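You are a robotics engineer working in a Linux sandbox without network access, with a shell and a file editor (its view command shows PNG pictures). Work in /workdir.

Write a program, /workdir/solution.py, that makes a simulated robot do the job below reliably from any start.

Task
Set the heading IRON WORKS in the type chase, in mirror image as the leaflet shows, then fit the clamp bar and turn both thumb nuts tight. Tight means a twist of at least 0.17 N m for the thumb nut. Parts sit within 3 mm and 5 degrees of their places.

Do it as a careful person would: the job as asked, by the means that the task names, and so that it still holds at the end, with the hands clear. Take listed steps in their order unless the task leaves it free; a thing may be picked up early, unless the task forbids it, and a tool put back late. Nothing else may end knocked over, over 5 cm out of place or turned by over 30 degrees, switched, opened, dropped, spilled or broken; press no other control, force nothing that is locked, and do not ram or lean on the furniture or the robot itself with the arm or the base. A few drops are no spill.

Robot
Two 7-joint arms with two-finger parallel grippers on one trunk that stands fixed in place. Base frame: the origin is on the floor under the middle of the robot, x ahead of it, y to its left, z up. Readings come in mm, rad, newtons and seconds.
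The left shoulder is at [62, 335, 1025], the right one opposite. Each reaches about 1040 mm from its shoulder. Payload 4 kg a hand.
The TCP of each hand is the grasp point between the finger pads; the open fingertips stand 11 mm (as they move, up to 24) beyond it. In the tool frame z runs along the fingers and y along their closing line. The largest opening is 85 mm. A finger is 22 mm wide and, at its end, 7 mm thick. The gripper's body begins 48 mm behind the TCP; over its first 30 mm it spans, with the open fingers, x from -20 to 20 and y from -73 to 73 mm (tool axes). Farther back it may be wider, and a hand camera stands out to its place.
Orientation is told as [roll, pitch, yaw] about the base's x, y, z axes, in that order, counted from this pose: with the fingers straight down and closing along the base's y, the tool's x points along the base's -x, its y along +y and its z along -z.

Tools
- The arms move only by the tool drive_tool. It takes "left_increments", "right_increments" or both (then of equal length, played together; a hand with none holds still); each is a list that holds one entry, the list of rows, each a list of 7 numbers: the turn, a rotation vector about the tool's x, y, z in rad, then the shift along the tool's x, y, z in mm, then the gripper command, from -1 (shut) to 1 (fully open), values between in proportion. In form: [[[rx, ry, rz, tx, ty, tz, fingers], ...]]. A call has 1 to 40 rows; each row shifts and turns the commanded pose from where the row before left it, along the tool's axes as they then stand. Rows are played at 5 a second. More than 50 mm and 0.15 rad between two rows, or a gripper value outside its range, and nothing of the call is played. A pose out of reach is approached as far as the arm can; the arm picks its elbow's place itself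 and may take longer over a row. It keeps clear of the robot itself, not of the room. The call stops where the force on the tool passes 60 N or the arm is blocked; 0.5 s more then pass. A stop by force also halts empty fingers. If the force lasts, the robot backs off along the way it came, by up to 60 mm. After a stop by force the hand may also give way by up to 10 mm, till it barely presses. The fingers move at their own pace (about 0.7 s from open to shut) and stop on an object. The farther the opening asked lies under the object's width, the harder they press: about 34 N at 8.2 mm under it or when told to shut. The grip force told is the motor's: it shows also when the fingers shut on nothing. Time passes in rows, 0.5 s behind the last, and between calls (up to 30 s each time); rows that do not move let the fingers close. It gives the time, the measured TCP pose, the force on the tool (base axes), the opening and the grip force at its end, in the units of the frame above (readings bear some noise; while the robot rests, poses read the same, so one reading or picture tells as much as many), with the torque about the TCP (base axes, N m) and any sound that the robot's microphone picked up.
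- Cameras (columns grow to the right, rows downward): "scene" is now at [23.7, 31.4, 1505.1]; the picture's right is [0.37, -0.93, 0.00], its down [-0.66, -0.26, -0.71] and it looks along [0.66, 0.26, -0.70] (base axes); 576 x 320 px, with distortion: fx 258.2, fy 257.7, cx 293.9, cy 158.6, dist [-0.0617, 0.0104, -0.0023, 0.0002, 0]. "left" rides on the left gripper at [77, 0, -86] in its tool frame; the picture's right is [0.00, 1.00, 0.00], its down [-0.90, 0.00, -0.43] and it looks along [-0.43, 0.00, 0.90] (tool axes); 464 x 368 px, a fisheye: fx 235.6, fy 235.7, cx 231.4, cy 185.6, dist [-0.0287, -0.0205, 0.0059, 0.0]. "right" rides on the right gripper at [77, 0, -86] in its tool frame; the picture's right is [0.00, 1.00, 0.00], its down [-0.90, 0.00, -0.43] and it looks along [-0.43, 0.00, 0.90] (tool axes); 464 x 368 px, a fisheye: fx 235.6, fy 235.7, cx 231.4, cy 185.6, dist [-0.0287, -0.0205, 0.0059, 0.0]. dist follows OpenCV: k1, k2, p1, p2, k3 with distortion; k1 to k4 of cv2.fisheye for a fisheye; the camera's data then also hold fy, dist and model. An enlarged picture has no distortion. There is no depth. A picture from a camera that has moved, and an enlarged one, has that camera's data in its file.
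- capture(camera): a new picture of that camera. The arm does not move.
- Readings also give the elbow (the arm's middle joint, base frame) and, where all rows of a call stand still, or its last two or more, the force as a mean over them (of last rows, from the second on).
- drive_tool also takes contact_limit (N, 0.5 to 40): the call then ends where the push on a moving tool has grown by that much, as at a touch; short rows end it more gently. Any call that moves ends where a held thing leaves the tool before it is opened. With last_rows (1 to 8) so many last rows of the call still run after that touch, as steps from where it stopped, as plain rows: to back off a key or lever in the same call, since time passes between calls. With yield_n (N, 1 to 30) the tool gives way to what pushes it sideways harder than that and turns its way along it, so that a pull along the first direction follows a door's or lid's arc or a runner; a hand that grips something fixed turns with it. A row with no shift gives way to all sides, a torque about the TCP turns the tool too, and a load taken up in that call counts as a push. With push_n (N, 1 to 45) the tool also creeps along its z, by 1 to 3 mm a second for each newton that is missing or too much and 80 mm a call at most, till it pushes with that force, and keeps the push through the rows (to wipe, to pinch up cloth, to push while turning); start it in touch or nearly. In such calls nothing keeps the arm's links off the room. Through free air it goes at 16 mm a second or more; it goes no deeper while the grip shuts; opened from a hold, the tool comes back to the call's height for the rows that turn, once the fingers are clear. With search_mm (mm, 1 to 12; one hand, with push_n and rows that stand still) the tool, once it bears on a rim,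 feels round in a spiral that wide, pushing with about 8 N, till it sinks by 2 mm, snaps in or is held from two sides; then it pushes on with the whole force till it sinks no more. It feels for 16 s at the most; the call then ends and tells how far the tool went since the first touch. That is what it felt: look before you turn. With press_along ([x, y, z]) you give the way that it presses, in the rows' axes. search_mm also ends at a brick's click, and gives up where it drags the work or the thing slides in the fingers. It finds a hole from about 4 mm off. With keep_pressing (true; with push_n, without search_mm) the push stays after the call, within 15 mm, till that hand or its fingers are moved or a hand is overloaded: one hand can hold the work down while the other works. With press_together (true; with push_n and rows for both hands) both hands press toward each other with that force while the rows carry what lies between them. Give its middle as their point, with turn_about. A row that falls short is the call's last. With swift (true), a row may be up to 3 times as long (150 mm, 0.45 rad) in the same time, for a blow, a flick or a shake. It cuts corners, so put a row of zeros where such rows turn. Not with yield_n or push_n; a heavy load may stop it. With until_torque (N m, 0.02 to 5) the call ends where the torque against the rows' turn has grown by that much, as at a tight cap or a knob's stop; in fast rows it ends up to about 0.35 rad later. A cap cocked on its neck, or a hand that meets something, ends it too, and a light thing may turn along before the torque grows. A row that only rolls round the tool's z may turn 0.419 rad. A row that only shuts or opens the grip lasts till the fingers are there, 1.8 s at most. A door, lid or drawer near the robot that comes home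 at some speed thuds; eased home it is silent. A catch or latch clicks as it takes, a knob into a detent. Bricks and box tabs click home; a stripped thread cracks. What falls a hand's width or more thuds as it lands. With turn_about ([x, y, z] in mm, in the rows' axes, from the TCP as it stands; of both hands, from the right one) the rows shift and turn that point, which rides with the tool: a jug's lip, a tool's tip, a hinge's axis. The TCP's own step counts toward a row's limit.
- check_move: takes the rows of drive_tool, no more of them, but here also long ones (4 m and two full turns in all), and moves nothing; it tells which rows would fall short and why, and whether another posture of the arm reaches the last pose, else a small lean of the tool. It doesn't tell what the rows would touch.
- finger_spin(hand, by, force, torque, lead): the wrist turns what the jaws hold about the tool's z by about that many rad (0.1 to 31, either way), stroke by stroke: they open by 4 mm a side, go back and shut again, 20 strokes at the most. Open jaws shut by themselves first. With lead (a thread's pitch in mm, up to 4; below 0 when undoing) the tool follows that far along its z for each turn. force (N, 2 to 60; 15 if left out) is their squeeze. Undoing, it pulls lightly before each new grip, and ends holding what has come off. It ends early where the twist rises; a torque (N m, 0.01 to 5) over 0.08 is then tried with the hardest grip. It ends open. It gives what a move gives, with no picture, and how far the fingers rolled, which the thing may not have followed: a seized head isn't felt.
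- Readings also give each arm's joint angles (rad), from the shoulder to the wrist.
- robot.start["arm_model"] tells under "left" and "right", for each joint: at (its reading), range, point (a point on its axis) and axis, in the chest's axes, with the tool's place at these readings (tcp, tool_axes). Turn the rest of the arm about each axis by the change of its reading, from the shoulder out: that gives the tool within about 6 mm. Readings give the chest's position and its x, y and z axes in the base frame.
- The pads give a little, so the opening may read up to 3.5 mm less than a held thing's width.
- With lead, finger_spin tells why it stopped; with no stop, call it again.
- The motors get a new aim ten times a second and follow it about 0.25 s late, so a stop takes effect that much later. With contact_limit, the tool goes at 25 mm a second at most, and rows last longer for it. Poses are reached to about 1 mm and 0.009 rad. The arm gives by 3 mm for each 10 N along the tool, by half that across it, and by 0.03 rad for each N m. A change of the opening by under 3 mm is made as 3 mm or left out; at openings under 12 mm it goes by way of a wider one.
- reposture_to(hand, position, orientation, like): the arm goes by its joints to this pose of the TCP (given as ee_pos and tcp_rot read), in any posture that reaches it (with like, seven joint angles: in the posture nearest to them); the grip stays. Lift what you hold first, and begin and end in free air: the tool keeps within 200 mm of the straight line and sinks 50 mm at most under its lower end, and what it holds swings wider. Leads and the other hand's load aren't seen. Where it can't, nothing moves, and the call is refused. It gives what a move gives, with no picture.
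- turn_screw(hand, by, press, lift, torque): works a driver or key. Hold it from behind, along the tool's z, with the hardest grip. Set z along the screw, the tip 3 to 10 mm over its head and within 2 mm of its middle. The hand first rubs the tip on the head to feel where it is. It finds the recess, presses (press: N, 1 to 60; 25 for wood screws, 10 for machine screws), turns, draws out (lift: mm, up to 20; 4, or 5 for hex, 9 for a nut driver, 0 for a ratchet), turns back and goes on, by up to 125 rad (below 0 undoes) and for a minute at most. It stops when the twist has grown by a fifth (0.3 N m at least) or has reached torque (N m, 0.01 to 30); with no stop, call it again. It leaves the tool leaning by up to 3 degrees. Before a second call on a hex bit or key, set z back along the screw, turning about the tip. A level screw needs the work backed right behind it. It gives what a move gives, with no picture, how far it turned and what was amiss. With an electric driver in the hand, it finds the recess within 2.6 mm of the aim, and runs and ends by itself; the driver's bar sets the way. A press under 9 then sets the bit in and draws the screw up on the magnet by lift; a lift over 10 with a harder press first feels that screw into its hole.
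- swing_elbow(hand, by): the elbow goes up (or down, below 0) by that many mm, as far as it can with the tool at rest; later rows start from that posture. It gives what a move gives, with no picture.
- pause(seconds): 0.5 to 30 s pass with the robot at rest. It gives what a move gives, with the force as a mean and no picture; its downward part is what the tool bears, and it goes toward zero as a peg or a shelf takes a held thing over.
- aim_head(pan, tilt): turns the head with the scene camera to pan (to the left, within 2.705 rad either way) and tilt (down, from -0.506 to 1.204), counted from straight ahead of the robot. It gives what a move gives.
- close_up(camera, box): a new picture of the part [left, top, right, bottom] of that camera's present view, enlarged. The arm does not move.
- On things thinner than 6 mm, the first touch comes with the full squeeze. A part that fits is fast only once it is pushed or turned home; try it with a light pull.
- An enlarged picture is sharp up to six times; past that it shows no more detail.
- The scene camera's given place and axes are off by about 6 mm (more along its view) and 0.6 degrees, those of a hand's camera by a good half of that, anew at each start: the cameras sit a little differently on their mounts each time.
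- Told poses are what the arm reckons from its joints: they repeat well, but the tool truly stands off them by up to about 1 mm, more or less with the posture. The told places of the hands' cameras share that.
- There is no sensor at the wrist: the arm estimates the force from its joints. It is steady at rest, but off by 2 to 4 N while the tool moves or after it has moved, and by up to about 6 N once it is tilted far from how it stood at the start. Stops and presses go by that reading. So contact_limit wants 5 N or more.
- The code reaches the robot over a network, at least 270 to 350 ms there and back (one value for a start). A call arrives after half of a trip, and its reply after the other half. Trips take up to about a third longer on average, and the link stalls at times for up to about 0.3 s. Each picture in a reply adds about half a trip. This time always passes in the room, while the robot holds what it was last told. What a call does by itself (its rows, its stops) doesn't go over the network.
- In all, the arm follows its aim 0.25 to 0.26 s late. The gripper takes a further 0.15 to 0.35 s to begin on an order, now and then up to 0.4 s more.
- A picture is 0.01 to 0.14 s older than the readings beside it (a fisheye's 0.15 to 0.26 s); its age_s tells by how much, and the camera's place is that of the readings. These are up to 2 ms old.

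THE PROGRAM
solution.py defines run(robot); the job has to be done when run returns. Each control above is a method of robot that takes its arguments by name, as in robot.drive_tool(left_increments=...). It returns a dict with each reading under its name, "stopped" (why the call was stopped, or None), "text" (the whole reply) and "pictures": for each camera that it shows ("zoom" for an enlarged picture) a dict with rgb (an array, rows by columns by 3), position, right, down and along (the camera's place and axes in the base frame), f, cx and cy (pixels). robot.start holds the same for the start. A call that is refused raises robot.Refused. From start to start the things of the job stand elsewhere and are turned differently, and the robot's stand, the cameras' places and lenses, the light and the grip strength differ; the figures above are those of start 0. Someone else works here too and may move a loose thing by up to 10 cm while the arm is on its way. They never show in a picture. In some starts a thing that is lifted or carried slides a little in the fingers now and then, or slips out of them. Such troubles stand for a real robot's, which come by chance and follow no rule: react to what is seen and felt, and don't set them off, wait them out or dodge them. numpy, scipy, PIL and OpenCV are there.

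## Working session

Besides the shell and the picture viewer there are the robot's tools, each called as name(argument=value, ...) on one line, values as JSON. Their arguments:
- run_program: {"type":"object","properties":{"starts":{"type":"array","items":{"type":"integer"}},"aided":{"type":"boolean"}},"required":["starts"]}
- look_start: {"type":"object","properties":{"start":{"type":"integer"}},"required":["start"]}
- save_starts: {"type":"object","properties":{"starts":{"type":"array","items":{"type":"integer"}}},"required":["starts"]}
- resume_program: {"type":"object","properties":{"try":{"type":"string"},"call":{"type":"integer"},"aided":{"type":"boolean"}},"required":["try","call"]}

Start 0 reads:
clock: 0.0
left_ee_pos: [536.0, 437.6, 1016.2]
left_tcp_rot: [0.0, 0.0, 0.0]
left_ft_force: [0.0, 0.0, 0.0]
left_ft_torque: [0.0, 0.0, 0.0]
left_opening: 85.1
left_finger_force: 0.0
left_joint angles: [0.422, 0.648, 1.182, 1.398, -0.597, 1.484, -2.409]
left_elbow: [300.1, 232.9, 1357.0]
right_ee_pos: [376.1, 6.5, 1005.8]
right_tcp_rot: [0.0, 0.0, 0.0]
right_ft_force: [0.0, 0.0, 0.0]
right_ft_torque: [0.0, 0.0, 0.0]
right_opening: 85.1
right_finger_force: 0.1
right_joint angles: [0.798, 0.398, -0.023, 1.489, 0.009, 1.255, 2.32]
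right_elbow: [178.0, -216.9, 1412.9]
chest position: [0.1, 0.1, 1024.8]
chest axes: [[1.0, 0.0, 0.0], [0.0, 1.0, 0.0], [0.0, 0.0, 1.0]]
head pan, tilt: [0.375, 0.782]
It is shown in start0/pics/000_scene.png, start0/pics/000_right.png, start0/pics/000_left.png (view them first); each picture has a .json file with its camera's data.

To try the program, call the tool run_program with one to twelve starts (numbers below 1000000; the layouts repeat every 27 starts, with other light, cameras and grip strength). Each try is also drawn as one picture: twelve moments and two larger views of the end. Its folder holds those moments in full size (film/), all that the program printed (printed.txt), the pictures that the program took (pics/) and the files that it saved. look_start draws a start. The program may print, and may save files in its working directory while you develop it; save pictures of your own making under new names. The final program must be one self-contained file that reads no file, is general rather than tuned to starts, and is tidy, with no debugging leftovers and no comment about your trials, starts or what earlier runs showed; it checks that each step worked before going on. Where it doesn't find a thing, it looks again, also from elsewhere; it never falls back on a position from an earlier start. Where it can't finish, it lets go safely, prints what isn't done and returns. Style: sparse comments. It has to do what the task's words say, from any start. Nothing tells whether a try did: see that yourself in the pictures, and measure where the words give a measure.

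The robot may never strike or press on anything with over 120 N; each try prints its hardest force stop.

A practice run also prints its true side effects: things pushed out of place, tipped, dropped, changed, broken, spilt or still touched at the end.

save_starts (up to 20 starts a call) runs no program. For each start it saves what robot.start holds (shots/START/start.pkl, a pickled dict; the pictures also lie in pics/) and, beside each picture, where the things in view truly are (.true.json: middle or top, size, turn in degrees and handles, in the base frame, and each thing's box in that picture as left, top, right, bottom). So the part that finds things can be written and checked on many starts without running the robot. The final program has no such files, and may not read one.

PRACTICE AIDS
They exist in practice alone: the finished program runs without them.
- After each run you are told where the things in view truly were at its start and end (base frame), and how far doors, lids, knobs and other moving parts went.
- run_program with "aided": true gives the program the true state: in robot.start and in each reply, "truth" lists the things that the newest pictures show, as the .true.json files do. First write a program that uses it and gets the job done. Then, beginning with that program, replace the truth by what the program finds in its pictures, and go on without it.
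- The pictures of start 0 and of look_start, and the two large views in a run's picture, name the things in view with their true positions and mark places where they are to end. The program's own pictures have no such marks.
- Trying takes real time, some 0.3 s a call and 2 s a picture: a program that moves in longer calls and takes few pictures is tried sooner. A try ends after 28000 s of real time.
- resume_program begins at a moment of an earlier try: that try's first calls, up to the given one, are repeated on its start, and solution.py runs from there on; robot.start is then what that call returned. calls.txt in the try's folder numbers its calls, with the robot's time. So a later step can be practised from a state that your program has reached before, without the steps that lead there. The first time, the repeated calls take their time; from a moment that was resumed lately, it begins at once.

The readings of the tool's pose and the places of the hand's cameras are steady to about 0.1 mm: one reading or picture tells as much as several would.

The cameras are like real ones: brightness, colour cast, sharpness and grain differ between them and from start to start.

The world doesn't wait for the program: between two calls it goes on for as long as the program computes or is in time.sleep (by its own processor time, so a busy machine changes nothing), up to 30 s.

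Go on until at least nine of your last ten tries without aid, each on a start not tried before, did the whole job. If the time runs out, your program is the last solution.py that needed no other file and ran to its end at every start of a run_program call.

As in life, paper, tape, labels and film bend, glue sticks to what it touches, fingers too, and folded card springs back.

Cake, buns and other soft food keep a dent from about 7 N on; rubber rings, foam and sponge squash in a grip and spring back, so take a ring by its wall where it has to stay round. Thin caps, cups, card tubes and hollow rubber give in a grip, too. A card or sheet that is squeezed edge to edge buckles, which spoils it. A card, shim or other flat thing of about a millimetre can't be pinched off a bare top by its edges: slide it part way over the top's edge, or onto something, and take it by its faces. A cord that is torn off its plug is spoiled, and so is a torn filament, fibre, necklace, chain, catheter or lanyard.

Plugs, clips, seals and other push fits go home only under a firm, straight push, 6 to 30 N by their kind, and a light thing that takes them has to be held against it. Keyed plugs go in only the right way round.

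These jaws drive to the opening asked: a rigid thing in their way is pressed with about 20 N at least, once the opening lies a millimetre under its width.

```bash
cd /workdir; ls -laR . | head -60; for f in start0/pics/*.json; do echo $f; cat $f; echo; done; nproc; free -g; python3 -c "import sys, numpy, scipy, cv2, PIL; print(sys.version, numpy.__version__, scipy.__version__, cv2.__version__, PIL.__version__)"
```

```text
.:
total 16
drwxr-xr-x  4 agent agent 4096 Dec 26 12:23 .
drwxr-xr-x 22 root  root  4096 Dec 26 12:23 ..
drwxr-xr-x  2 agent agent 4096 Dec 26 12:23 pics
drwxr-xr-x  3 agent agent 4096 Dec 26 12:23 start0

./pics:
total 8
drwxr-xr-x 2 agent agent 4096 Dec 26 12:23 .
drwxr-xr-x 4 agent agent 4096 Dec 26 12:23 ..

./start0:
total 12
drwxr-xr-x 3 agent agent 4096 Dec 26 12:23 .
drwxr-xr-x 4 agent agent 4096 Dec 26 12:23 ..
drwxr-xr-x 2 agent agent 4096 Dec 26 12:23 pics

./start0/pics:
total 800
drwxr-xr-x 2 agent agent   4096 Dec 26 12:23 .
drwxr-xr-x 3 agent agent   4096 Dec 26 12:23 ..
-rw-r--r-- 1 agent agent    268 Jan  1  1970 000_left.json
-rw-r--r-- 1 agent agent 247254 Jan  1  1970 000_left.png
-rw-r--r-- 1 agent agent    262 Jan  1  1970 000_right.json
-rw-r--r-- 1 agent agent 227449 Jan  1  1970 000_right.png
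-rw-r--r-- 1 agent agent    270 Jan  1  1970 000_scene.json
-rw-r--r-- 1 agent agent 319359 Jan  1  1970 000_scene.png
start0/pics/000_left.json
{"position": [459.7, 436.4, 1102.5], "right": [-0.001, 1.0, -0.0009], "down": [0.9016, 0.0012, 0.4326], "along": [0.4326, -0.0003, -0.9016], "f": 235.6, "cx": 231.4, "cy": 185.6, "fy": 235.7, "dist": [-0.0287, -0.0205, 0.0059, 0.0], "model": "fisheye", "age_s": 0.176}
start0/pics/000_right.json
{"position": [298.5, 6.2, 1092.2], "right": [-0.0014, 1.0, 0.0006], "down": [0.9019, 0.001, 0.432], "along": [0.432, 0.0012, -0.9019], "f": 235.6, "cx": 231.4, "cy": 185.6, "fy": 235.7, "dist": [-0.0287, -0.0205, 0.0059, 0.0], "model": "fisheye", "age_s": 0.235}
start0/pics/000_scene.json
{"position": [23.7, 31.4, 1505.1], "right": [0.366, -0.9306, 0.0], "down": [-0.6553, -0.2577, -0.71], "along": [0.6608, 0.2598, -0.7042], "f": 258.2, "cx": 293.9, "cy": 158.6, "fy": 257.7, "dist": [-0.0617, 0.0104, -0.0023, 0.0002, 0], "model": "radial", "age_s": 0.024}
2
               total        used        free      shared  buff/cache   available
Mem:               3           0           3           0           0           3
Swap:              0           0           0
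3.13.15 (main, Aug  5 2026, 12:25:43) [GCC 15.3.0] 2.3.5 1.16.1 4.12.0 12.3.0
```

View /workdir/start0/pics/000_scene.png

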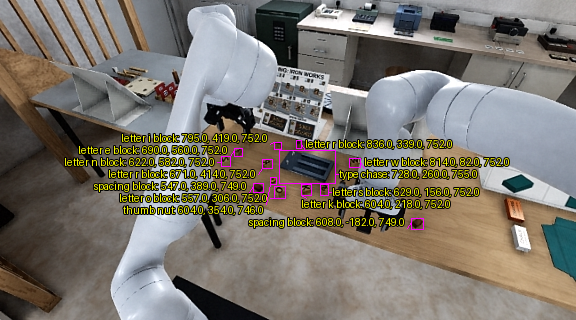

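View /workdir/start0/pics/000_right.png

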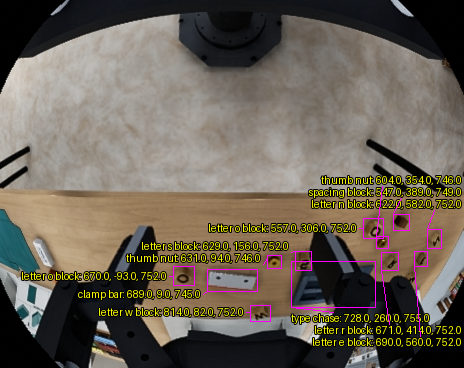

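View /workdir/start0/pics/000_left.png

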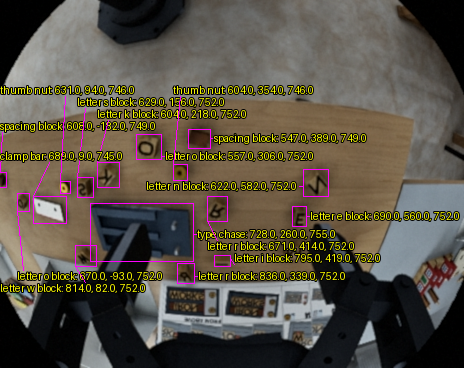

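save_starts(starts=[0,1,2,3,4,5,6,7,8,9,10,11,12,13,14,15,16,17,18,19])

```text
shots/0: start.pkl, pics/000_scene.true.json, pics/000_right.true.json, pics/000_left.true.json
shots/1: start.pkl, pics/000_scene.true.json, pics/000_right.true.json, pics/000_left.true.json
shots/2: start.pkl, pics/000_scene.true.json, pics/000_right.true.json, pics/000_left.true.json
shots/3: start.pkl, pics/000_scene.true.json, pics/000_right.true.json, pics/000_left.true.json
shots/4: start.pkl, pics/000_scene.true.json, pics/000_right.true.json, pics/000_left.true.json
shots/5: start.pkl, pics/000_scene.true.json, pics/000_right.true.json, pics/000_left.true.json
shots/6: start.pkl, pics/000_scene.true.json, pics/000_right.true.json, pics/000_left.true.json
shots/7: start.pkl, pics/000_scene.true.json, pics/000_right.true.json, pics/000_left.true.json
shots/8: start.pkl, pics/000_scene.true.json, pics/000_right.true.json, pics/000_left.true.json
shots/9: start.pkl, pics/000_scene.true.json, pics/000_right.true.json, pics/000_left.true.json
shots/10: start.pkl, pics/000_scene.true.json, pics/000_right.true.json, pics/000_left.true.json
shots/11: start.pkl, pics/000_scene.true.json, pics/000_right.true.json, pics/000_left.true.json
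shots/12: start.pkl, pics/000_scene.true.json, pics/000_right.true.json, pics/000_left.true.json
shots/13: start.pkl, pics/000_scene.true.json, pics/000_right.true.json, pics/000_left.true.json
shots/14: start.pkl, pics/000_scene.true.json, pics/000_right.true.json, pics/000_left.true.json
shots/15: start.pkl, pics/000_scene.true.json, pics/000_right.true.json, pics/000_left.true.json
shots/16: start.pkl, pics/000_scene.true.json, pics/000_right.true.json, pics/000_left.true.json
shots/17: start.pkl, pics/000_scene.true.json, pics/000_right.true.json, pics/000_left.true.json
shots/18: start.pkl, pics/000_scene.true.json, pics/000_right.true.json, pics/000_left.true.json
shots/19: start.pkl, pics/000_scene.true.json, pics/000_right.true.json, pics/000_left.true.json
```

look_start(start=1)

```text
clock: 0.0
left_ee_pos: [420.2, 537.7, 1089.7]
left_tcp_rot: [0.002, -0.002, 0.002]
left_ft_force: [0.0, 0.0, 0.0]
left_ft_torque: [0.0, 0.0, 0.0]
left_opening: 85.1
left_finger_force: 0.1
left_joint angles: [-0.054, 0.267, 0.641, 1.449, -0.161, 1.475, -2.45]
left_elbow: [174.9, 343.2, 1430.1]
right_ee_pos: [374.5, 37.5, 1049.5]
right_tcp_rot: [0.0, 0.0, 0.0]
right_ft_force: [0.0, 0.0, 0.0]
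right_ft_torque: [0.0, 0.0, 0.0]
right_opening: 85.1
right_finger_force: 0.0
right_joint angles: [0.876, 0.424, 0.026, 1.306, -0.01, 1.412, 2.29]
right_elbow: [174.9, -201.0, 1408.0]
chest position: [0.1, -0.1, 1024.8]
chest axes: [[1.0, 0.0, 0.0], [0.0, 1.0, 0.0], [0.0, 0.0, 1.0]]
head pan, tilt: [0.22, 0.859]
pictures: runs/002_start1/pics/000_scene.png, runs/002_start1/pics/000_right.png, runs/002_start1/pics/000_left.png
```

```bash
cd /workdir; ls -R shots/0 runs; cat shots/0/pics/000_left.true.json; echo; python3 -c "
import pickle
d=pickle.load(open('shots/0/start.pkl','rb'))
for k,v in d.items():
    if k=='pictures':
        for c,p in v.items(): print(c,{a:(b.shape if a=='rgb' else b) for a,b in p.items()})
    else: print(k,':',v)
"
```

```text
runs:
002_start1

runs/002_start1:
pics

runs/002_start1/pics:
000_left.json
000_left.png
000_right.json
000_right.png
000_scene.json
000_scene.png

shots/0:
pics
start.pkl

shots/0/pics:
000_left.json
000_left.png
000_left.true.json
000_right.json
000_right.png
000_right.true.json
000_scene.json
000_scene.png
000_scene.true.json
{"time_s": 0.0, "things": [{"name": "type chase", "centre": [728.0, 260.0, 755.0], "size": [200.0, 110.0, 30.0], "yaw": -93.0, "tilt": 0, "foot_top_z": [740.0, 770.0], "box": [90, 203, 193, 261]}, {"name": "spacing block", "centre": [608.0, -182.0, 749.0], "size": [20.0, 30.0, 19.0], "yaw": 52.0, "tilt": 0, "foot_top_z": [740.0, 759.0], "box": [-2, 172, 6, 187]}, {"name": "letter i block", "centre": [795.0, 419.0, 752.0], "size": [13.0, 30.0, 23.0], "yaw": 180.0, "tilt": 0, "foot_top_z": [740.0, 763.0], "box": [214, 255, 230, 266]}, {"name": "letter r block", "centre": [836.0, 339.0, 752.0], "size": [22.0, 30.0, 23.0], "yaw": 110.0, "tilt": 0, "foot_top_z": [740.0, 763.0], "box": [177, 263, 194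, 283]}, {"name": "letter o block", "centre": [670.0, -93.0, 752.0], "size": [26.0, 30.0, 23.0], "yaw": 45.0, "tilt": 0, "foot_top_z": [740.0, 763.0], "box": [17, 193, 29, 211]}, {"name": "letter n block", "centre": [622.0, 582.0, 752.0], "size": [28.0, 30.0, 23.0], "yaw": -44.0, "tilt": 0, "foot_top_z": [740.0, 763.0], "box": [303, 169, 328, 196]}, {"name": "spacing block", "centre": [547.0, 389.0, 749.0], "size": [20.0, 30.0, 19.0], "yaw": -17.0, "tilt": 0, "foot_top_z": [740.0, 759.0], "box": [188, 129, 210, 148]}, {"name": "letter w block", "centre": [814.0, 82.0, 752.0], "size": [36.0, 30.0, 23.0], "yaw": -60.0, "tilt": 0, "foot_top_z": [740.0, 763.0], "box": [75, 245, 96, 266]}, {"name": "letter o block", "centre": [557.0, 306.0, 752.0], "size": [26.0, 30.0, 23.0], "yaw": -17.0, "tilt": 0, "foot_top_z": [740.0, 763.0], "box": [136, 134, 161, 159]}, {"name": "letter r block", "centre": [671.0, 414.0, 752.0], "size": [22.0, 30.0, 23.0], "yaw": -118.0, "tilt": 0, "foot_top_z": [740.0, 763.0], "box": [207, 196, 227, 221]}, {"name": "letter k block", "centre": [604.0, 218.0, 752.0], "size": [24.0, 30.0, 23.0], "yaw": 41.0, "tilt": 0, "foot_top_z": [740.0, 763.0], "box": [97, 162, 119, 187]}, {"name": "letter s block", "centre": [629.0, 156.0, 752.0], "size": [20.0, 30.0, 23.0], "yaw": 85.0, "tilt": 0, "foot_top_z": [740.0, 763.0], "box": [77, 177, 93, 197]}, {"name": "clamp bar", "centre": [689.0, 9.0, 745.0], "size": [46.0, 100.0, 10.0], "yaw": -10.0, "tilt": 0, "foot_top_z": [740.0, 750.0], "box": [33, 196, 66, 223]}, {"name": "thumb nut", "centre": [604.0, 354.0, 746.0], "size": [24.0, 24.0, 12.0], "yaw": 87.0, "tilt": 0, "foot_top_z": [740.0, 752.0], "box": [173, 164, 187, 180]}, {"name": "thumb nut", "centre": [631.0, 94.0, 746.0], "size": [24.0, 24.0, 12.0], "yaw":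 -62.0, "tilt": 0, "foot_top_z": [740.0, 752.0], "box": [60, 181, 70, 193]}, {"name": "letter e block", "centre": [690.0, 560.0, 752.0], "size": [18.0, 30.0, 23.0], "yaw": -90.0, "tilt": 0, "foot_top_z": [740.0, 763.0], "box": [292, 206, 306, 226]}]}
stopped : None
text : clock: 0.0
left_ee_pos: [536.0, 437.6, 1016.2]
left_tcp_rot: [0.0, 0.0, 0.0]
left_ft_force: [0.0, 0.0, 0.0]
left_ft_torque: [0.0, 0.0, 0.0]
left_opening: 85.1
left_finger_force: 0.0
left_joint angles: [0.422, 0.648, 1.182, 1.398, -0.597, 1.484, -2.409]
left_elbow: [300.1, 232.9, 1357.0]
right_ee_pos: [376.1, 6.5, 1005.8]
right_tcp_rot: [0.0, 0.0, 0.0]
right_ft_force: [0.0, 0.0, 0.0]
right_ft_torque: [0.0, 0.0, 0.0]
right_opening: 85.1
right_finger_force: 0.1
right_joint angles: [0.798, 0.398, -0.023, 1.489, 0.009, 1.255, 2.32]
right_elbow: [178.0, -216.9, 1412.9]
chest position: [0.1, 0.1, 1024.8]
chest axes: [[1.0, 0.0, 0.0], [0.0, 1.0, 0.0], [0.0, 0.0, 1.0]]
head pan, tilt: [0.375, 0.782]
clock : 0.0
left_ee_pos : [536.0, 437.6, 1016.2]
left_tcp_rot : [0.0, 0.0, 0.0]
left_ft_force : [0.0, 0.0, 0.0]
left_ft_torque : [0.0, 0.0, 0.0]
left_opening : 85.1
left_finger_force : 0.0
left_joint angles : [0.422, 0.648, 1.182, 1.398, -0.597, 1.484, -2.409]
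left_elbow : [300.1, 232.9, 1357.0]
right_ee_pos : [376.1, 6.5, 1005.8]
right_tcp_rot : [0.0, 0.0, 0.0]
right_ft_force : [0.0, 0.0, 0.0]
right_ft_torque : [0.0, 0.0, 0.0]
right_opening : 85.1
right_finger_force : 0.1
right_joint angles : [0.798, 0.398, -0.023, 1.489, 0.009, 1.255, 2.32]
right_elbow : [178.0, -216.9, 1412.9]
chest position : [0.1, 0.1, 1024.8]
chest axes : [[1.0, 0.0, 0.0], [0.0, 1.0, 0.0], [0.0, 0.0, 1.0]]
head pan, tilt : [0.375, 0.782]
scene {'position': array([  23.7,   31.4, 1505.1]), 'right': array([ 0.366 , -0.9306,  0.    ]), 'down': array([-0.6553, -0.2577, -0.71  ]), 'along': array([ 0.6608,  0.2598, -0.7042]), 'f': 258.2, 'cx': 293.9, 'cy': 158.6, 'fy': 257.7, 'dist': array([-0.0617,  0.0104, -0.0023,  0.0002,  0.    ]), 'model': 'radial', 'age_s': 0.024, 'rgb': (320, 576, 3)}
right {'position': array([ 298.5,    6.2, 1092.2]), 'right': array([-1.4e-03,  1.0e+00,  6.0e-04]), 'down': array([0.9019, 0.001 , 0.432 ]), 'along': array([ 0.432 ,  0.0012, -0.9019]), 'f': 235.6, 'cx': 231.4, 'cy': 185.6, 'fy': 235.7, 'dist': array([-0.0287, -0.0205,  0.0059,  0.    ]), 'model': 'fisheye', 'age_s': 0.235, 'rgb': (368, 464, 3)}
left {'position': array([ 459.7,  436.4, 1102.5]), 'right': array([-1.e-03,  1.e+00, -9.e-04]), 'down': array([0.9016, 0.0012, 0.4326]), 'along': array([ 4.326e-01, -3.000e-04, -9.016e-01]), 'f': 235.6, 'cx': 231.4, 'cy': 185.6, 'fy': 235.7, 'dist': array([-0.0287, -0.0205,  0.0059,  0.    ]), 'model': 'fisheye', 'age_s': 0.176, 'rgb': (368, 464, 3)}
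arm_model : {'left': {'at': [0.42202, 0.64804, 1.18194, 1.39731, -0.5962, 1.48318, -2.40821], 'range': [[-3.05433, 3.05433], [-2.19911, 2.19911], [-3.05433, 3.05433], [0.03491, 2.53073], [-3.05433, 3.05433], [-2.04204, 2.04204], [-3.05433, 3.05433]], 'point': [[60.0, 330.0, -128.4], [62.2, 334.9, 0.0], [180.7, 288.7, 167.7], [299.8, 232.6, 331.9], [457.3, 367.4, 310.0], [535.8, 437.9, 300.7], [536.0, 437.7, 133.3]], 'axis': [[0.0, 0.0, -1.0], [0.4096, 0.9123, 0.0], [0.5506, -0.2472, 0.7973], [-0.5177, 0.6481, 0.5585], [0.74, 0.6669, -0.0878], [-0.6695, 0.7428, -0.0009], [0.0004, -0.0009, -1.0]], 'slides': [False, False, False, False, False, False, False], 'tcp': [536.1, 437.5, -8.8], 'tool_axes': [[-1.0, -0.0002, -0.0004], [-0.0002, 1.0, -0.0009], [0.0004, -0.0009, -1.0]]}, 'right': {'at': [0.79831, 0.39776, -0.02269, 1.48842, 0.0089, 1.25507, 2.31989], 'range': [[-3.05433, 3.05433], [-2.19911, 2.19911], [-3.05433, 3.05433], [0.03491, 2.53073], [-3.05433, 3.05433], [-2.04204, 2.04204], [-3.05433, 3.05433]], 'point': [[60.0, -330.0, -128.4], [63.9, -333.8, 0.0], [125.3, -279.8, 194.0], [177.5, -217.1, 388.0], [307.8, -67.6, 323.4], [376.2, 6.3, 290.5], [376.0, 6.5, 123.0]], 'axis': [[0.0, 0.0, 1.0], [-0.7161, 0.698, 0.0], [-0.2704, -0.2774, -0.9219], [-0.7306, 0.6828, 0.0088], [-0.6471, -0.6964, 0.3102], [-0.7325, 0.6808, 0.0003], [0.0, -0.0005, 1.0]], 'slides': [False, False, False, False, False, False, False], 'tcp': [376.1, 6.6, -19.0], 'tool_axes': [[-1.0, -0.0003, 0.0], [-0.0003, 1.0, 0.0005], [0.0, 0.0005, -1.0]]}}
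```

View /workdir/runs/002_start1/pics/000_scene.png

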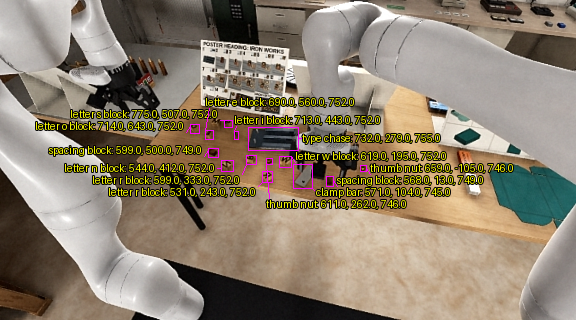

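```bash
cd /workdir; cat > summ.py <<'E'
import json,glob,sys
for s in range(27):
    th={}
    for f in glob.glob(f'shots/{s}/pics/*.true.json'):
        for t in json.load(open(f))['things']:
            th[(t['name'],tuple(t['centre']))]=t
    if not th: continue
    print('---',s,len(th))
    for k in sorted(th):
        t=th[k]; print('  ',t['name'],t['centre'],t['size'],t['yaw'],t['tilt'],t['foot_top_z'],{a:b for a,b in t.items() if a not in('name','centre','size','yaw','tilt','foot_top_z','box')} or '')
E
python3 summ.py | head -120; python3 summ.py | grep -E "chase|---"
```

```text
--- 0 16
   clamp bar [689.0, 9.0, 745.0] [46.0, 100.0, 10.0] -10.0 0 [740.0, 750.0] 
   letter e block [690.0, 560.0, 752.0] [18.0, 30.0, 23.0] -90.0 0 [740.0, 763.0] 
   letter i block [795.0, 419.0, 752.0] [13.0, 30.0, 23.0] 180.0 0 [740.0, 763.0] 
   letter k block [604.0, 218.0, 752.0] [24.0, 30.0, 23.0] 41.0 0 [740.0, 763.0] 
   letter n block [622.0, 582.0, 752.0] [28.0, 30.0, 23.0] -44.0 0 [740.0, 763.0] 
   letter o block [557.0, 306.0, 752.0] [26.0, 30.0, 23.0] -17.0 0 [740.0, 763.0] 
   letter o block [670.0, -93.0, 752.0] [26.0, 30.0, 23.0] 45.0 0 [740.0, 763.0] 
   letter r block [671.0, 414.0, 752.0] [22.0, 30.0, 23.0] -118.0 0 [740.0, 763.0] 
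   letter r block [836.0, 339.0, 752.0] [22.0, 30.0, 23.0] 110.0 0 [740.0, 763.0] 
   letter s block [629.0, 156.0, 752.0] [20.0, 30.0, 23.0] 85.0 0 [740.0, 763.0] 
   letter w block [814.0, 82.0, 752.0] [36.0, 30.0, 23.0] -60.0 0 [740.0, 763.0] 
   spacing block [547.0, 389.0, 749.0] [20.0, 30.0, 19.0] -17.0 0 [740.0, 759.0] 
   spacing block [608.0, -182.0, 749.0] [20.0, 30.0, 19.0] 52.0 0 [740.0, 759.0] 
   thumb nut [604.0, 354.0, 746.0] [24.0, 24.0, 12.0] 87.0 0 [740.0, 752.0] 
   thumb nut [631.0, 94.0, 746.0] [24.0, 24.0, 12.0] -62.0 0 [740.0, 752.0] 
   type chase [728.0, 260.0, 755.0] [200.0, 110.0, 30.0] -93.0 0 [740.0, 770.0] 
--- 1 16
   clamp bar [571.0, 104.0, 745.0] [46.0, 100.0, 10.0] 71.0 0 [740.0, 750.0] 
   letter e block [690.0, 560.0, 752.0] [18.0, 30.0, 23.0] -90.0 0 [740.0, 763.0] 
   letter i block [713.0, 443.0, 752.0] [13.0, 30.0, 23.0] 105.0 0 [740.0, 763.0] 
   letter k block [689.0, 0.0, 752.0] [24.0, 30.0, 23.0] 76.0 0 [740.0, 763.0] 
   letter n block [544.0, 412.0, 752.0] [28.0, 30.0, 23.0] -20.0 0 [740.0, 763.0] 
   letter o block [714.0, 643.0, 752.0] [26.0, 30.0, 23.0] -34.0 0 [740.0, 763.0] 
   letter o block [793.0, 105.0, 752.0] [26.0, 30.0, 23.0] -148.0 0 [740.0, 763.0] 
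   letter r block [531.0, 243.0, 752.0] [22.0, 30.0, 23.0] -130.0 0 [740.0, 763.0] 
   letter r block [599.0, 333.0, 752.0] [22.0, 30.0, 23.0] 172.0 0 [740.0, 763.0] 
   letter s block [775.0, 507.0, 752.0] [20.0, 30.0, 23.0] 36.0 0 [740.0, 763.0] 
   letter w block [619.0, 195.0, 752.0] [36.0, 30.0, 23.0] -106.0 0 [740.0, 763.0] 
   spacing block [568.0, 13.0, 749.0] [20.0, 30.0, 19.0] 99.0 0 [740.0, 759.0] 
   spacing block [599.0, 500.0, 749.0] [20.0, 30.0, 19.0] 167.0 0 [740.0, 759.0] 
   thumb nut [611.0, 262.0, 746.0] [24.0, 24.0, 12.0] -52.0 0 [740.0, 752.0] 
   thumb nut [659.0, -105.0, 746.0] [24.0, 24.0, 12.0] 101.0 0 [740.0, 752.0] 
   type chase [732.0, 279.0, 755.0] [200.0, 110.0, 30.0] -81.0 0 [740.0, 770.0] 
--- 2 16
   clamp bar [562.0, -104.0, 745.0] [46.0, 100.0, 10.0] -21.0 0 [740.0, 750.0] 
   letter e block [690.0, 560.0, 752.0] [18.0, 30.0, 23.0] -90.0 0 [740.0, 763.0] 
   letter i block [579.0, 408.0, 752.0] [13.0, 30.0, 23.0] -131.0 0 [740.0, 763.0] 
   letter k block [798.0, 47.0, 752.0] [24.0, 30.0, 23.0] 79.0 0 [740.0, 763.0] 
   letter n block [587.0, 242.0, 752.0] [28.0, 30.0, 23.0] -70.0 0 [740.0, 763.0] 
   letter o block [739.0, -100.0, 752.0] [26.0, 30.0, 23.0] -106.0 0 [740.0, 763.0] 
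   letter o block [772.0, 443.0, 752.0] [26.0, 30.0, 23.0] 75.0 0 [740.0, 763.0] 
   letter r block [587.0, 669.0, 752.0] [22.0, 30.0, 23.0] -99.0 0 [740.0, 763.0] 
   letter r block [726.0, 389.0, 752.0] [22.0, 30.0, 23.0] 103.0 0 [740.0, 763.0] 
   letter s block [689.0, 465.0, 752.0] [20.0, 30.0, 23.0] 0.0 0 [740.0, 763.0] 
   letter w block [589.0, 15.0, 752.0] [36.0, 30.0, 23.0] 148.0 0 [740.0, 763.0] 
   spacing block [535.0, 328.0, 749.0] [20.0, 30.0, 19.0] 107.0 0 [740.0, 759.0] 
   spacing block [561.0, 183.0, 749.0] [20.0, 30.0, 19.0] -156.0 0 [740.0, 759.0] 
   thumb nut [681.0, 331.0, 746.0] [24.0, 24.0, 12.0] -14.0 0 [740.0, 752.0] 
   thumb nut [700.0, 23.0, 746.0] [24.0, 24.0, 12.0] 107.0 0 [740.0, 752.0] 
   type chase [719.0, 187.0, 755.0] [200.0, 110.0, 30.0] -92.0 0 [740.0, 770.0] 
--- 3 16
   clamp bar [662.0, -6.0, 745.0] [46.0, 100.0, 10.0] 152.0 0 [740.0, 750.0] 
   letter e block [690.0, 560.0, 752.0] [18.0, 30.0, 23.0] -90.0 0 [740.0, 763.0] 
   letter i block [715.0, 402.0, 752.0] [13.0, 30.0, 23.0] 106.0 0 [740.0, 763.0] 
   letter k block [746.0, 101.0, 752.0] [24.0, 30.0, 23.0] 61.0 0 [740.0, 763.0] 
   letter n block [677.0, 611.0, 752.0] [28.0, 30.0, 23.0] -66.0 0 [740.0, 763.0] 
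   letter o block [552.0, 317.0, 752.0] [26.0, 30.0, 23.0] 20.0 0 [740.0, 763.0] 
   letter o block [556.0, -5.0, 752.0] [26.0, 30.0, 23.0] 124.0 0 [740.0, 763.0] 
   letter r block [564.0, 375.0, 752.0] [22.0, 30.0, 23.0] 111.0 0 [740.0, 763.0] 
   letter r block [679.0, 447.0, 752.0] [22.0, 30.0, 23.0] 83.0 0 [740.0, 763.0] 
   letter s block [754.0, 455.0, 752.0] [20.0, 30.0, 23.0] -6.0 0 [740.0, 763.0] 
   letter w block [821.0, 231.0, 752.0] [36.0, 30.0, 23.0] 66.0 0 [740.0, 763.0] 
   spacing block [625.0, 349.0, 749.0] [20.0, 30.0, 19.0] 125.0 0 [740.0, 759.0] 
   spacing block [818.0, 415.0, 749.0] [20.0, 30.0, 19.0] -98.0 0 [740.0, 759.0] 
   thumb nut [637.0, 100.0, 746.0] [24.0, 24.0, 12.0] 39.0 0 [740.0, 752.0] 
   thumb nut [671.0, -183.0, 746.0] [24.0, 24.0, 12.0] -166.0 0 [740.0, 752.0] 
   type chase [720.0, 246.0, 755.0] [200.0, 110.0, 30.0] -90.0 0 [740.0, 770.0] 
--- 4 16
   clamp bar [615.0, -133.0, 745.0] [46.0, 100.0, 10.0] 166.0 0 [740.0, 750.0] 
   letter e block [690.0, 560.0, 752.0] [18.0, 30.0, 23.0] -90.0 0 [740.0, 763.0] 
   letter i block [711.0, 611.0, 752.0] [13.0, 30.0, 23.0] -113.0 0 [740.0, 763.0] 
   letter k block [533.0, 85.0, 752.0] [24.0, 30.0, 23.0] 159.0 0 [740.0, 763.0] 
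   letter n block [813.0, 305.0, 752.0] [28.0, 30.0, 23.0] -56.0 0 [740.0, 763.0] 
   letter o block [637.0, 72.0, 752.0] [26.0, 30.0, 23.0] 63.0 0 [740.0, 763.0] 
   letter o block [830.0, 430.0, 752.0] [26.0, 30.0, 23.0] -17.0 0 [740.0, 763.0] 
   letter r block [527.0, 345.0, 752.0] [22.0, 30.0, 23.0] 144.0 0 [740.0, 763.0] 
   letter r block [571.0, 420.0, 752.0] [22.0, 30.0, 23.0] -27.0 0 [740.0, 763.0] 
   letter s block [770.0, 512.0, 752.0] [20.0, 30.0, 23.0] -164.0 0 [740.0, 763.0] 
   letter w block [798.0, 37.0, 752.0] [36.0, 30.0, 23.0] 65.0 0 [740.0, 763.0] 
   spacing block [524.0, 198.0, 749.0] [20.0, 30.0, 19.0] -141.0 0 [740.0, 759.0] 
   spacing block [651.0, -7.0, 749.0] [20.0, 30.0, 19.0] 1.0 0 [740.0, 759.0] 
   thumb nut [686.0, 45.0, 746.0] [24.0, 24.0, 12.0] 100.0 0 [740.0, 752.0] 
   thumb nut [741.0, 88.0, 746.0] [24.0, 24.0, 12.0] -18.0 0 [740.0, 752.0] 
   type chase [708.0, 313.0, 755.0] [200.0, 110.0, 30.0] -96.0 0 [740.0, 770.0] 
--- 5 16
   clamp bar [657.0, -33.0, 745.0] [46.0, 100.0, 10.0] 23.0 0 [740.0, 750.0] 
   letter e block [690.0, 560.0, 752.0] [18.0, 30.0, 23.0] -90.0 0 [740.0, 763.0] 
   letter i block [746.0, 497.0, 752.0] [13.0, 30.0, 23.0] -91.0 0 [740.0, 763.0] 
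   letter k block [559.0, 337.0, 752.0] [24.0, 30.0, 23.0] 145.0 0 [740.0, 763.0] 
   letter m block [770.0, 560.0, 752.0] [32.0, 30.0, 23.0] -90.0 0 [740.0, 763.0] 
   letter n block [740.0, 418.0, 752.0] [28.0, 30.0, 23.0] 31.0 0 [740.0, 763.0] 
   letter o block [593.0, 234.0, 752.0] [26.0, 30.0, 23.0] -73.0 0 [740.0, 763.0] 
   letter o block [709.0, -175.0, 752.0] [26.0, 30.0, 23.0] 64.0 0 [740.0, 763.0] 
   letter r block [580.0, 653.0, 752.0] [22.0, 30.0, 23.0] -6.0 0 [740.0, 763.0] 
   letter r block [651.0, 373.0, 752.0] [22.0, 30.0, 23.0] -36.0 0 [740.0, 763.0] 
   letter s block [746.0, 349.0, 752.0] [20.0, 30.0, 23.0] 9.0 0 [740.0, 763.0] 
   letter w block [627.0, 311.0, 752.0] [36.0, 30.0, 23.0] -156.0 0 [740.0, 763.0] 
   spacing block [609.0, 451.0, 749.0] [20.0, 30.0, 19.0] 36.0 0 [740.0, 759.0] 
   spacing block [819.0, 15.0, 749.0] [20.0, 30.0, 19.0] 57.0 0 [740.0, 759.0] 
   thumb nut [595.0, -122.0, 746.0] [24.0, 24.0, 12.0] 14.0 0 [740.0, 752.0] 
   type chase [721.0, 173.0, 755.0] [200.0, 110.0, 30.0] -91.0 0 [740.0, 770.0] 
--- 6 16
   clamp bar [719.0, -183.0, 745.0] [46.0, 100.0, 10.0] -134.0 0 [740.0, 750.0] 
   letter e block [690.0, 560.0, 752.0] [18.0, 30.0, 23.0] -90.0 0 [740.0, 763.0] 
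   letter i block [802.0, 415.0, 752.0] [13.0, 30.0, 23.0] 86.0 0 [740.0, 763.0] 
   letter k block [562.0, 305.0, 752.0] [24.0, 30.0, 23.0] 160.0 0 [740.0, 763.0] 
   letter n block [556.0, 368.0, 752.0] [28.0, 30.0, 23.0] -165.0 0 [740.0, 763.0] 
   letter o block [622.0, -36.0, 752.0] [26.0, 30.0, 23.0] -65.0 0 [740.0, 763.0] 
   letter o block [688.0, 636.0, 752.0] [26.0, 30.0, 23.0] -46.0 0 [740.0, 763.0] 
   letter r block [713.0, 427.0, 752.0] [22.0, 30.0, 23.0] 65.0 0 [740.0, 763.0] 
   letter r block [787.0, 63.0, 752.0] [22.0, 30.0, 23.0] -11.0 0 [740.0, 763.0] 
   letter s block [683.0, 490.0, 752.0] [20.0, 30.0, 23.0] -178.0 0 [740.0, 763.0] 
   letter w block [637.0, 72.0, 752.0] [36.0, 30.0, 23.0] -125.0 0 [740.0, 763.0] 
   spacing block [664.0, 441.0, 749.0] [20.0, 30.0, 19.0] -2.0 0 [740.0, 759.0] 
   spacing block [820.0, 5.0, 749.0] [20.0, 30.0, 19.0] -117.0 0 [740.0, 759.0] 
   thumb nut [566.0, 143.0, 746.0] [24.0, 24.0, 12.0] 167.0 0 [740.0, 752.0] 
   thumb nut [658.0, 148.0, 746.0] [24.0, 24.0, 12.0] -25.0 0 [740.0, 752.0] 
   type chase [694.0, 283.0, 755.0] [200.0, 110.0, 30.0] 93.0 0 [740.0, 770.0] 
--- 7 16
--- 0 16
   type chase [728.0, 260.0, 755.0] [200.0, 110.0, 30.0] -93.0 0 [740.0, 770.0] 
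--- 1 16
   type chase [732.0, 279.0, 755.0] [200.0, 110.0, 30.0] -81.0 0 [740.0, 770.0] 
--- 2 16
   type chase [719.0, 187.0, 755.0] [200.0, 110.0, 30.0] -92.0 0 [740.0, 770.0] 
--- 3 16
   type chase [720.0, 246.0, 755.0] [200.0, 110.0, 30.0] -90.0 0 [740.0, 770.0] 
--- 4 16
   type chase [708.0, 313.0, 755.0] [200.0, 110.0, 30.0] -96.0 0 [740.0, 770.0] 
--- 5 16
   type chase [721.0, 173.0, 755.0] [200.0, 110.0, 30.0] -91.0 0 [740.0, 770.0] 
--- 6 16
   type chase [694.0, 283.0, 755.0] [200.0, 110.0, 30.0] 93.0 0 [740.0, 770.0] 
--- 7 16
   type chase [722.0, 263.0, 755.0] [200.0, 110.0, 30.0] 176.0 0 [740.0, 770.0] 
--- 8 16
   type chase [747.0, 316.0, 755.0] [200.0, 110.0, 30.0] -103.0 0 [740.0, 770.0] 
--- 9 16
   type chase [591.0, 225.0, 755.0] [200.0, 110.0, 30.0] -96.0 0 [740.0, 770.0] 
--- 10 16
   type chase [739.0, 213.0, 755.0] [200.0, 110.0, 30.0] -175.0 0 [740.0, 770.0] 
--- 11 16
   type chase [666.0, 256.0, 755.0] [200.0, 110.0, 30.0] 102.0 0 [740.0, 770.0] 
--- 12 16
   type chase [725.0, 237.0, 755.0] [200.0, 110.0, 30.0] -21.0 0 [740.0, 770.0] 
--- 13 16
   type chase [743.0, 232.0, 755.0] [200.0, 110.0, 30.0] 82.0 0 [740.0, 770.0] 
--- 14 16
   type chase [732.0, 186.0, 755.0] [200.0, 110.0, 30.0] 98.0 0 [740.0, 770.0] 
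--- 15 16
   type chase [731.0, 247.0, 755.0] [200.0, 110.0, 30.0] -85.0 0 [740.0, 770.0] 
--- 16 16
   type chase [691.0, 238.0, 755.0] [200.0, 110.0, 30.0] -97.0 0 [740.0, 770.0] 
--- 17 16
   type chase [736.0, 137.0, 755.0] [200.0, 110.0, 30.0] -75.0 0 [740.0, 770.0] 
--- 18 16
   type chase [720.0, 246.0, 755.0] [200.0, 110.0, 30.0] -90.0 0 [740.0, 770.0] 
--- 19 16
   type chase [643.0, 242.0, 755.0] [200.0, 110.0, 30.0] -154.0 0 [740.0, 770.0] Traceback (most recent call last):
  File "/workdir/summ.py", line 10, in <module>
    t=th[k]; print('  ',t['name'],t['centre'],t['size'],t['yaw'],t['tilt'],t['foot_top_z'],{a:b for a,b in t.items() if a not in('name','centre','size','yaw','tilt','foot_top_z','box')} or '')
             ~~~~~^^^^^^^^^^^^^^^^^^^^^^^^^^^^^^^^^^^^^^^^^^^^^^^^^^^^^^^^^^^^^^^^^^^^^^^^^^^^^^^^^^^^^^^^^^^^^^^^^^^^^^^^^^^^^^^^^^^^^^^^^^^^^^^^^^^^^^^^^^^^^^^^^^^^^^^^^^^^^^^^^^^^^^^^^^^^^^
BrokenPipeError: [Errno 32] Broken pipe
```

save_starts(starts=[20,21,22,23,24,25,26])

```text
shots/20: start.pkl, pics/000_scene.true.json, pics/000_right.true.json, pics/000_left.true.json
shots/21: start.pkl, pics/000_scene.true.json, pics/000_right.true.json, pics/000_left.true.json
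shots/22: start.pkl, pics/000_scene.true.json, pics/000_right.true.json, pics/000_left.true.json
shots/23: start.pkl, pics/000_scene.true.json, pics/000_right.true.json, pics/000_left.true.json
shots/24: start.pkl, pics/000_scene.true.json, pics/000_right.true.json, pics/000_left.true.json
shots/25: start.pkl, pics/000_scene.true.json, pics/000_right.true.json, pics/000_left.true.json
shots/26: start.pkl, pics/000_scene.true.json, pics/000_right.true.json, pics/000_left.true.json
```

```bash
cd /workdir; python3 summ.py > summ.txt; grep -E "chase" summ.txt | tail -7; grep -c . summ.txt; cat summ.txt | grep -v -- --- | sed -E 's/ \[.*//' | sort | uniq -c; python3 - <<'E'
import json,glob,pickle,numpy as np
A=[]
for s in range(27):
    th={}
    for f in glob.glob(f'shots/{s}/pics/*.true.json'):
        for t in json.load(open(f))['things']:
            th[(t['name'],tuple(t['centre']))]=t
    d=pickle.load(open(f'shots/{s}/start.pkl','rb'))
    P=np.array([k[1] for k in th])
    ex=[(k[0][7],k[1]) for k in th if k[0].startswith('letter') and k[0][7] not in 'ironwks']
    print(s,len(th),P.min(0),P.max(0),d['left_ee_pos'],d['right_ee_pos'],d['head pan, tilt'],ex, set(t['tilt'] for t in th.values()))
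E
```

```text
   type chase [736.0, 180.0, 755.0] [200.0, 110.0, 30.0] 99.0 0 [740.0, 770.0] 
   type chase [707.0, 264.0, 755.0] [200.0, 110.0, 30.0] -81.0 0 [740.0, 770.0] 
   type chase [707.0, 180.0, 755.0] [200.0, 110.0, 30.0] -88.0 0 [740.0, 770.0] 
   type chase [744.0, 238.0, 755.0] [200.0, 110.0, 30.0] -102.0 0 [740.0, 770.0] 
   type chase [702.0, 200.0, 755.0] [200.0, 110.0, 30.0] 91.0 0 [740.0, 770.0] 
   type chase [739.0, 184.0, 755.0] [200.0, 110.0, 30.0] 174.0 0 [740.0, 770.0] 
   type chase [775.0, 284.0, 755.0] [200.0, 110.0, 30.0] -91.0 0 [740.0, 770.0] 
459
      2    chalk pack
     27    clamp bar
     25    letter e block
     27    letter i block
     27    letter k block
      1    letter m block
     27    letter n block
     54    letter o block
     54    letter r block
     27    letter s block
     27    letter w block
     54    spacing block
     53    thumb nut
     27    type chase
0 16 [ 547. -182.  745.] [836. 582. 755.] [536.0, 437.6, 1016.2] [376.1, 6.5, 1005.8] [0.375, 0.782] [('e', (690.0, 560.0, 752.0))] {0}
1 16 [ 531. -105.  745.] [793. 643. 755.] [420.2, 537.7, 1089.7] [374.5, 37.5, 1049.5] [0.22, 0.859] [('e', (690.0, 560.0, 752.0))] {0}
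2 16 [ 535. -104.  745.] [798. 669. 755.] [482.1, 577.8, 1027.5] [376.3, 8.9, 1001.0] [0.255, 0.867] [('e', (690.0, 560.0, 752.0))] {0}
3 16 [ 552. -183.  745.] [821. 611. 755.] [462.5, 561.0, 1041.7] [374.6, -23.4, 1085.6] [0.3, 0.848] [('e', (690.0, 560.0, 752.0))] {0}
4 16 [ 524. -133.  745.] [830. 611. 755.] [493.7, 422.6, 1090.2] [375.6, -4.9, 1005.6] [0.225, 0.853] [('e', (690.0, 560.0, 752.0))] {0}
5 16 [ 559. -175.  745.] [819. 653. 755.] [519.0, 563.0, 991.1] [376.8, 0.4, 1059.0] [0.37, 0.901] [('e', (690.0, 560.0, 752.0)), ('m', (770.0, 560.0, 752.0))] {0}
6 16 [ 556. -183.  745.] [820. 636. 755.] [500.7, 457.2, 1048.1] [376.0, -12.3, 993.5] [0.436, 0.745] [('e', (690.0, 560.0, 752.0))] {0}
7 16 [ 555. -103.  745.] [793. 648. 755.] [477.0, 533.4, 999.5] [373.8, 35.1, 1023.7] [0.375, 0.878] [('e', (690.0, 560.0, 752.0))] {0}
8 16 [549. -55. 745.] [796. 560. 755.] [490.9, 403.4, 985.6] [374.5, -29.9, 1060.5] [0.159, 0.888] [('e', (690.0, 560.0, 752.0))] {0}
9 16 [530. -94. 745.] [810. 671. 755.] [521.2, 572.0, 1022.7] [376.2, 15.7, 1070.4] [0.361, 0.707] [('e', (690.0, 560.0, 752.0))] {0}
10 16 [ 556. -174.  745.] [747. 627. 755.] [497.3, 494.3, 981.4] [375.4, -22.0, 1026.6] [0.492, 0.791] [('e', (690.0, 560.0, 752.0))] {0}
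11 16 [ 547. -115.  745.] [809. 621. 755.] [472.2, 506.7, 1013.2] [372.9, 47.7, 1021.2] [0.234, 0.862] [('e', (690.0, 560.0, 752.0))] {0}
12 16 [ 512. -183.  745.] [813. 641. 755.] [527.1, 469.1, 1034.7] [474.7, -562.0, 1054.7] [0.127, 0.864] [('e', (690.0, 560.0, 752.0))] {0}
13 16 [ 524. -209.  745.] [824. 617. 755.] [484.0, 576.1, 1021.9] [374.3, -39.7, 1064.7] [0.204, 0.867] [('e', (690.0, 560.0, 752.0))] {0}
14 16 [ 544. -146.  745.] [787. 640. 755.] [477.2, 480.3, 994.6] [374.9, -40.3, 1019.4] [0.318, 0.836] [('e', (690.0, 560.0, 752.0))] {0}
15 16 [548. -37. 745.] [756. 692. 755.] [414.5, 470.7, 1077.1] [375.5, 17.7, 1076.9] [0.188, 0.869] [('e', (690.0, 610.0, 752.0))] {0}
16 16 [ 536. -152.  745.] [813. 560. 755.] [536.1, 402.7, 1008.7] [375.7, -19.7, 1014.9] [0.304, 0.791] [('e', (690.0, 560.0, 752.0))] {0}
17 16 [ 540. -115.  745.] [777. 651. 755.] [492.8, 501.9, 984.0] [489.4, -532.5, 1019.5] [0.342, 1.066] [('e', (690.0, 560.0, 752.0))] {0}
18 16 [ 543. -189.  745.] [866. 648. 755.] [436.4, 547.7, 1089.2] [373.4, 44.8, 989.9] [0.157, 0.845] [('e', (690.0, 560.0, 752.0))] {0}
19 16 [ 562. -465.  745.] [772. 660. 755.] [446.2, 440.8, 1081.7] [514.9, -467.8, 1007.1] [0.335, 0.843] [] {0}
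20 16 [ 546. -515.  745.] [799. 609. 755.] [496.8, 367.5, 1026.5] [489.8, -532.4, 1010.0] [0.162, 0.75] [] {0}
21 16 [ 533. -128.  745.] [815. 560. 755.] [511.2, 465.1, 990.8] [375.1, -24.8, 1052.5] [0.276, 0.855] [('e', (690.0, 560.0, 752.0))] {0}
22 16 [541. -91. 745.] [823. 560. 755.] [475.8, 415.3, 1069.3] [376.2, 1.0, 1054.9] [0.321, 0.874] [('e', (690.0, 560.0, 752.0))] {0}
23 16 [ 542. -133.  745.] [763. 622. 755.] [501.7, 554.1, 991.8] [375.7, 18.0, 1006.0] [0.192, 0.864] [('e', (690.0, 560.0, 752.0))] {0}
24 16 [ 550. -201.  745.] [829. 560. 755.] [486.2, 396.1, 1061.0] [456.0, -55.4, 996.2] [0.133, 0.862] [('e', (690.0, 560.0, 752.0))] {0}
25 16 [ 552. -173.  745.] [768. 560. 755.] [465.4, 458.0, 1079.6] [376.2, -2.7, 1028.0] [0.314, 0.909] [('e', (690.0, 560.0, 752.0))] {0}
26 16 [ 555. -119.  745.] [801. 560. 755.] [426.9, 488.1, 1090.1] [376.4, -10.1, 1045.9] [0.175, 0.836] [('e', (690.0, 560.0, 752.0))] {0}
```

```bash
cd /workdir; cat > solution.py <<'E'
import numpy as np
from PIL import Image

def run(robot):
    r = robot.close_up(camera="scene", box=[190, 35, 310, 135])
    print(r["text"])
    print({k: (v if k != "rgb" else v.shape) for k, v in r["pictures"]["zoom"].items()})
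    r = robot.close_up(camera="scene", box=[200, 38, 300, 78])
    r = robot.close_up(camera="scene", box=[200, 75, 300, 125])
    r = robot.close_up(camera="scene", box=[235, 110, 331, 170])
    print({k: (v if k != "rgb" else v.shape) for k, v in r["pictures"]["zoom"].items()})
    r = robot.capture(camera="left")
    print(r["text"])
E
```

```text
(no output)
```

run_program(starts=[1])

```text
start 1: the program ran to its end; ended at 3 s after 5 calls; force stops 0; side effects: none; picture: runs/004_start1/film.png
truly, at the start (base frame, mm): type chase middle [732.0, 279.0, 755.0], turned -81.0 degrees; spacing block middle [568.0, 13.0, 749.0], turned 99.0 degrees; letter i block middle [713.0, 443.0, 752.0], turned 105.0 degrees; letter r block middle [599.0, 333.0, 752.0], turned 172.0 degrees; letter o block middle [793.0, 105.0, 752.0], turned -148.0 degrees; letter n block middle [544.0, 412.0, 752.0], turned -20.0 degrees; spacing block middle [599.0, 500.0, 749.0], turned 167.0 degrees; letter w block middle [619.0, 195.0, 752.0], turned -106.0 degrees; letter o block middle [714.0, 643.0, 752.0], turned -34.0 degrees; letter r block middle [531.0, 243.0, 752.0], turned -130.0 degrees; letter k block middle [689.0, 0.0, 752.0], turned 76.0 degrees; letter s block middle [775.0, 507.0, 752.0], turned 36.0 degrees; clamp bar middle [571.0, 104.0, 745.0], turned 71.0 degrees; thumb nut middle [659.0, -105.0, 746.0], turned 101.0 degrees; thumb nut middle [611.0, 262.0, 746.0], turned -52.0 degrees; letter e block middle [690.0, 560.0, 752.0], turned -90.0 degrees
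truly, at the end (base frame, mm): type chase middle [732.0, 279.0, 755.0], turned -81.0 degrees; spacing block middle [568.0, 13.0, 749.0], turned 99.0 degrees; letter i block middle [713.0, 443.0, 752.0], turned 105.0 degrees; letter r block middle [599.0, 333.0, 752.0], turned 172.0 degrees; letter o block middle [793.0, 105.0, 752.0], turned -148.0 degrees; letter n block middle [544.0, 412.0, 752.0], turned -20.0 degrees; spacing block middle [599.0, 500.0, 749.0], turned 167.0 degrees; letter w block middle [619.0, 195.0, 752.0], turned -106.0 degrees; letter o block middle [714.0, 643.0, 752.0], turned -34.0 degrees; letter r block middle [531.0, 243.0, 752.0], turned -130.0 degrees; letter k block middle [689.0, 0.0, 752.0], turned 76.0 degrees; letter s block middle [775.0, 507.0, 752.0], turned 36.0 degrees; clamp bar middle [571.0, 104.0, 745.0], turned 71.0 degrees; thumb nut middle [659.0, -105.0, 746.0], turned 101.0 degrees; thumb nut middle [611.0, 262.0, 746.0], turned -52.0 degrees; letter e block middle [690.0, 560.0, 752.0], turned -90.0 degrees
3.11 times; it has an f, cx and cy of its own
{'position': array([  23.6,   17.8, 1498.5]), 'right': array([ 0.2189, -0.9758,  0.    ]), 'down': array([-0.7391, -0.1658, -0.6529]), 'along': array([ 0.6371,  0.1429, -0.7574]), 'f': 772.2, 'cx': 428.0, 'cy': 393.5, 'age_s': 0.13, 'rgb': (320, 576, 3)}
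{'position': array([  23.6,   17.8, 1498.5]), 'right': array([ 0.2189, -0.9758,  0.    ]), 'down': array([-0.7391, -0.1658, -0.6529]), 'along': array([ 0.6371,  0.1429, -0.7574]), 'f': 1316.6, 'cx': 346.4, 'cy': 259.1, 'age_s': 0.108, 'rgb': (320, 576, 3)}
taken
```

```bash
cd /workdir; ls -R runs/004_start1; cat runs/004_start1/printed.txt | head -20; cat runs/004_start1/calls.txt
```

```text
runs/004_start1:
calls.txt
film
film.png
pics
printed.txt
solution.py

runs/004_start1/film:
00_0s.png
01_0s.png
02_0s.png
03_0s.png
04_0s.png
05_0s.png
06_3s.png
07_3s.png
08_3s.png
09_3s.png
10_3s.png
11_3s.png

runs/004_start1/pics:
000_left.json
000_left.png
000_right.json
000_right.png
000_scene.json
000_scene.png
001_zoom.json
001_zoom.png
002_zoom.json
002_zoom.png
003_zoom.json
003_zoom.png
004_zoom.json
004_zoom.png
005_left.json
005_left.png
3.11 times; it has an f, cx and cy of its own
{'position': array([  23.6,   17.8, 1498.5]), 'right': array([ 0.2189, -0.9758,  0.    ]), 'down': array([-0.7391, -0.1658, -0.6529]), 'along': array([ 0.6371,  0.1429, -0.7574]), 'f': 772.2, 'cx': 428.0, 'cy': 393.5, 'age_s': 0.13, 'rgb': (320, 576, 3)}
{'position': array([  23.6,   17.8, 1498.5]), 'right': array([ 0.2189, -0.9758,  0.    ]), 'down': array([-0.7391, -0.1658, -0.6529]), 'along': array([ 0.6371,  0.1429, -0.7574]), 'f': 1316.6, 'cx': 346.4, 'cy': 259.1, 'age_s': 0.108, 'rgb': (320, 576, 3)}
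taken
1 0.2 s close_up
2 0.7 s close_up
3 1.2 s close_up
4 1.8 s close_up
5 2.3 s capture
```

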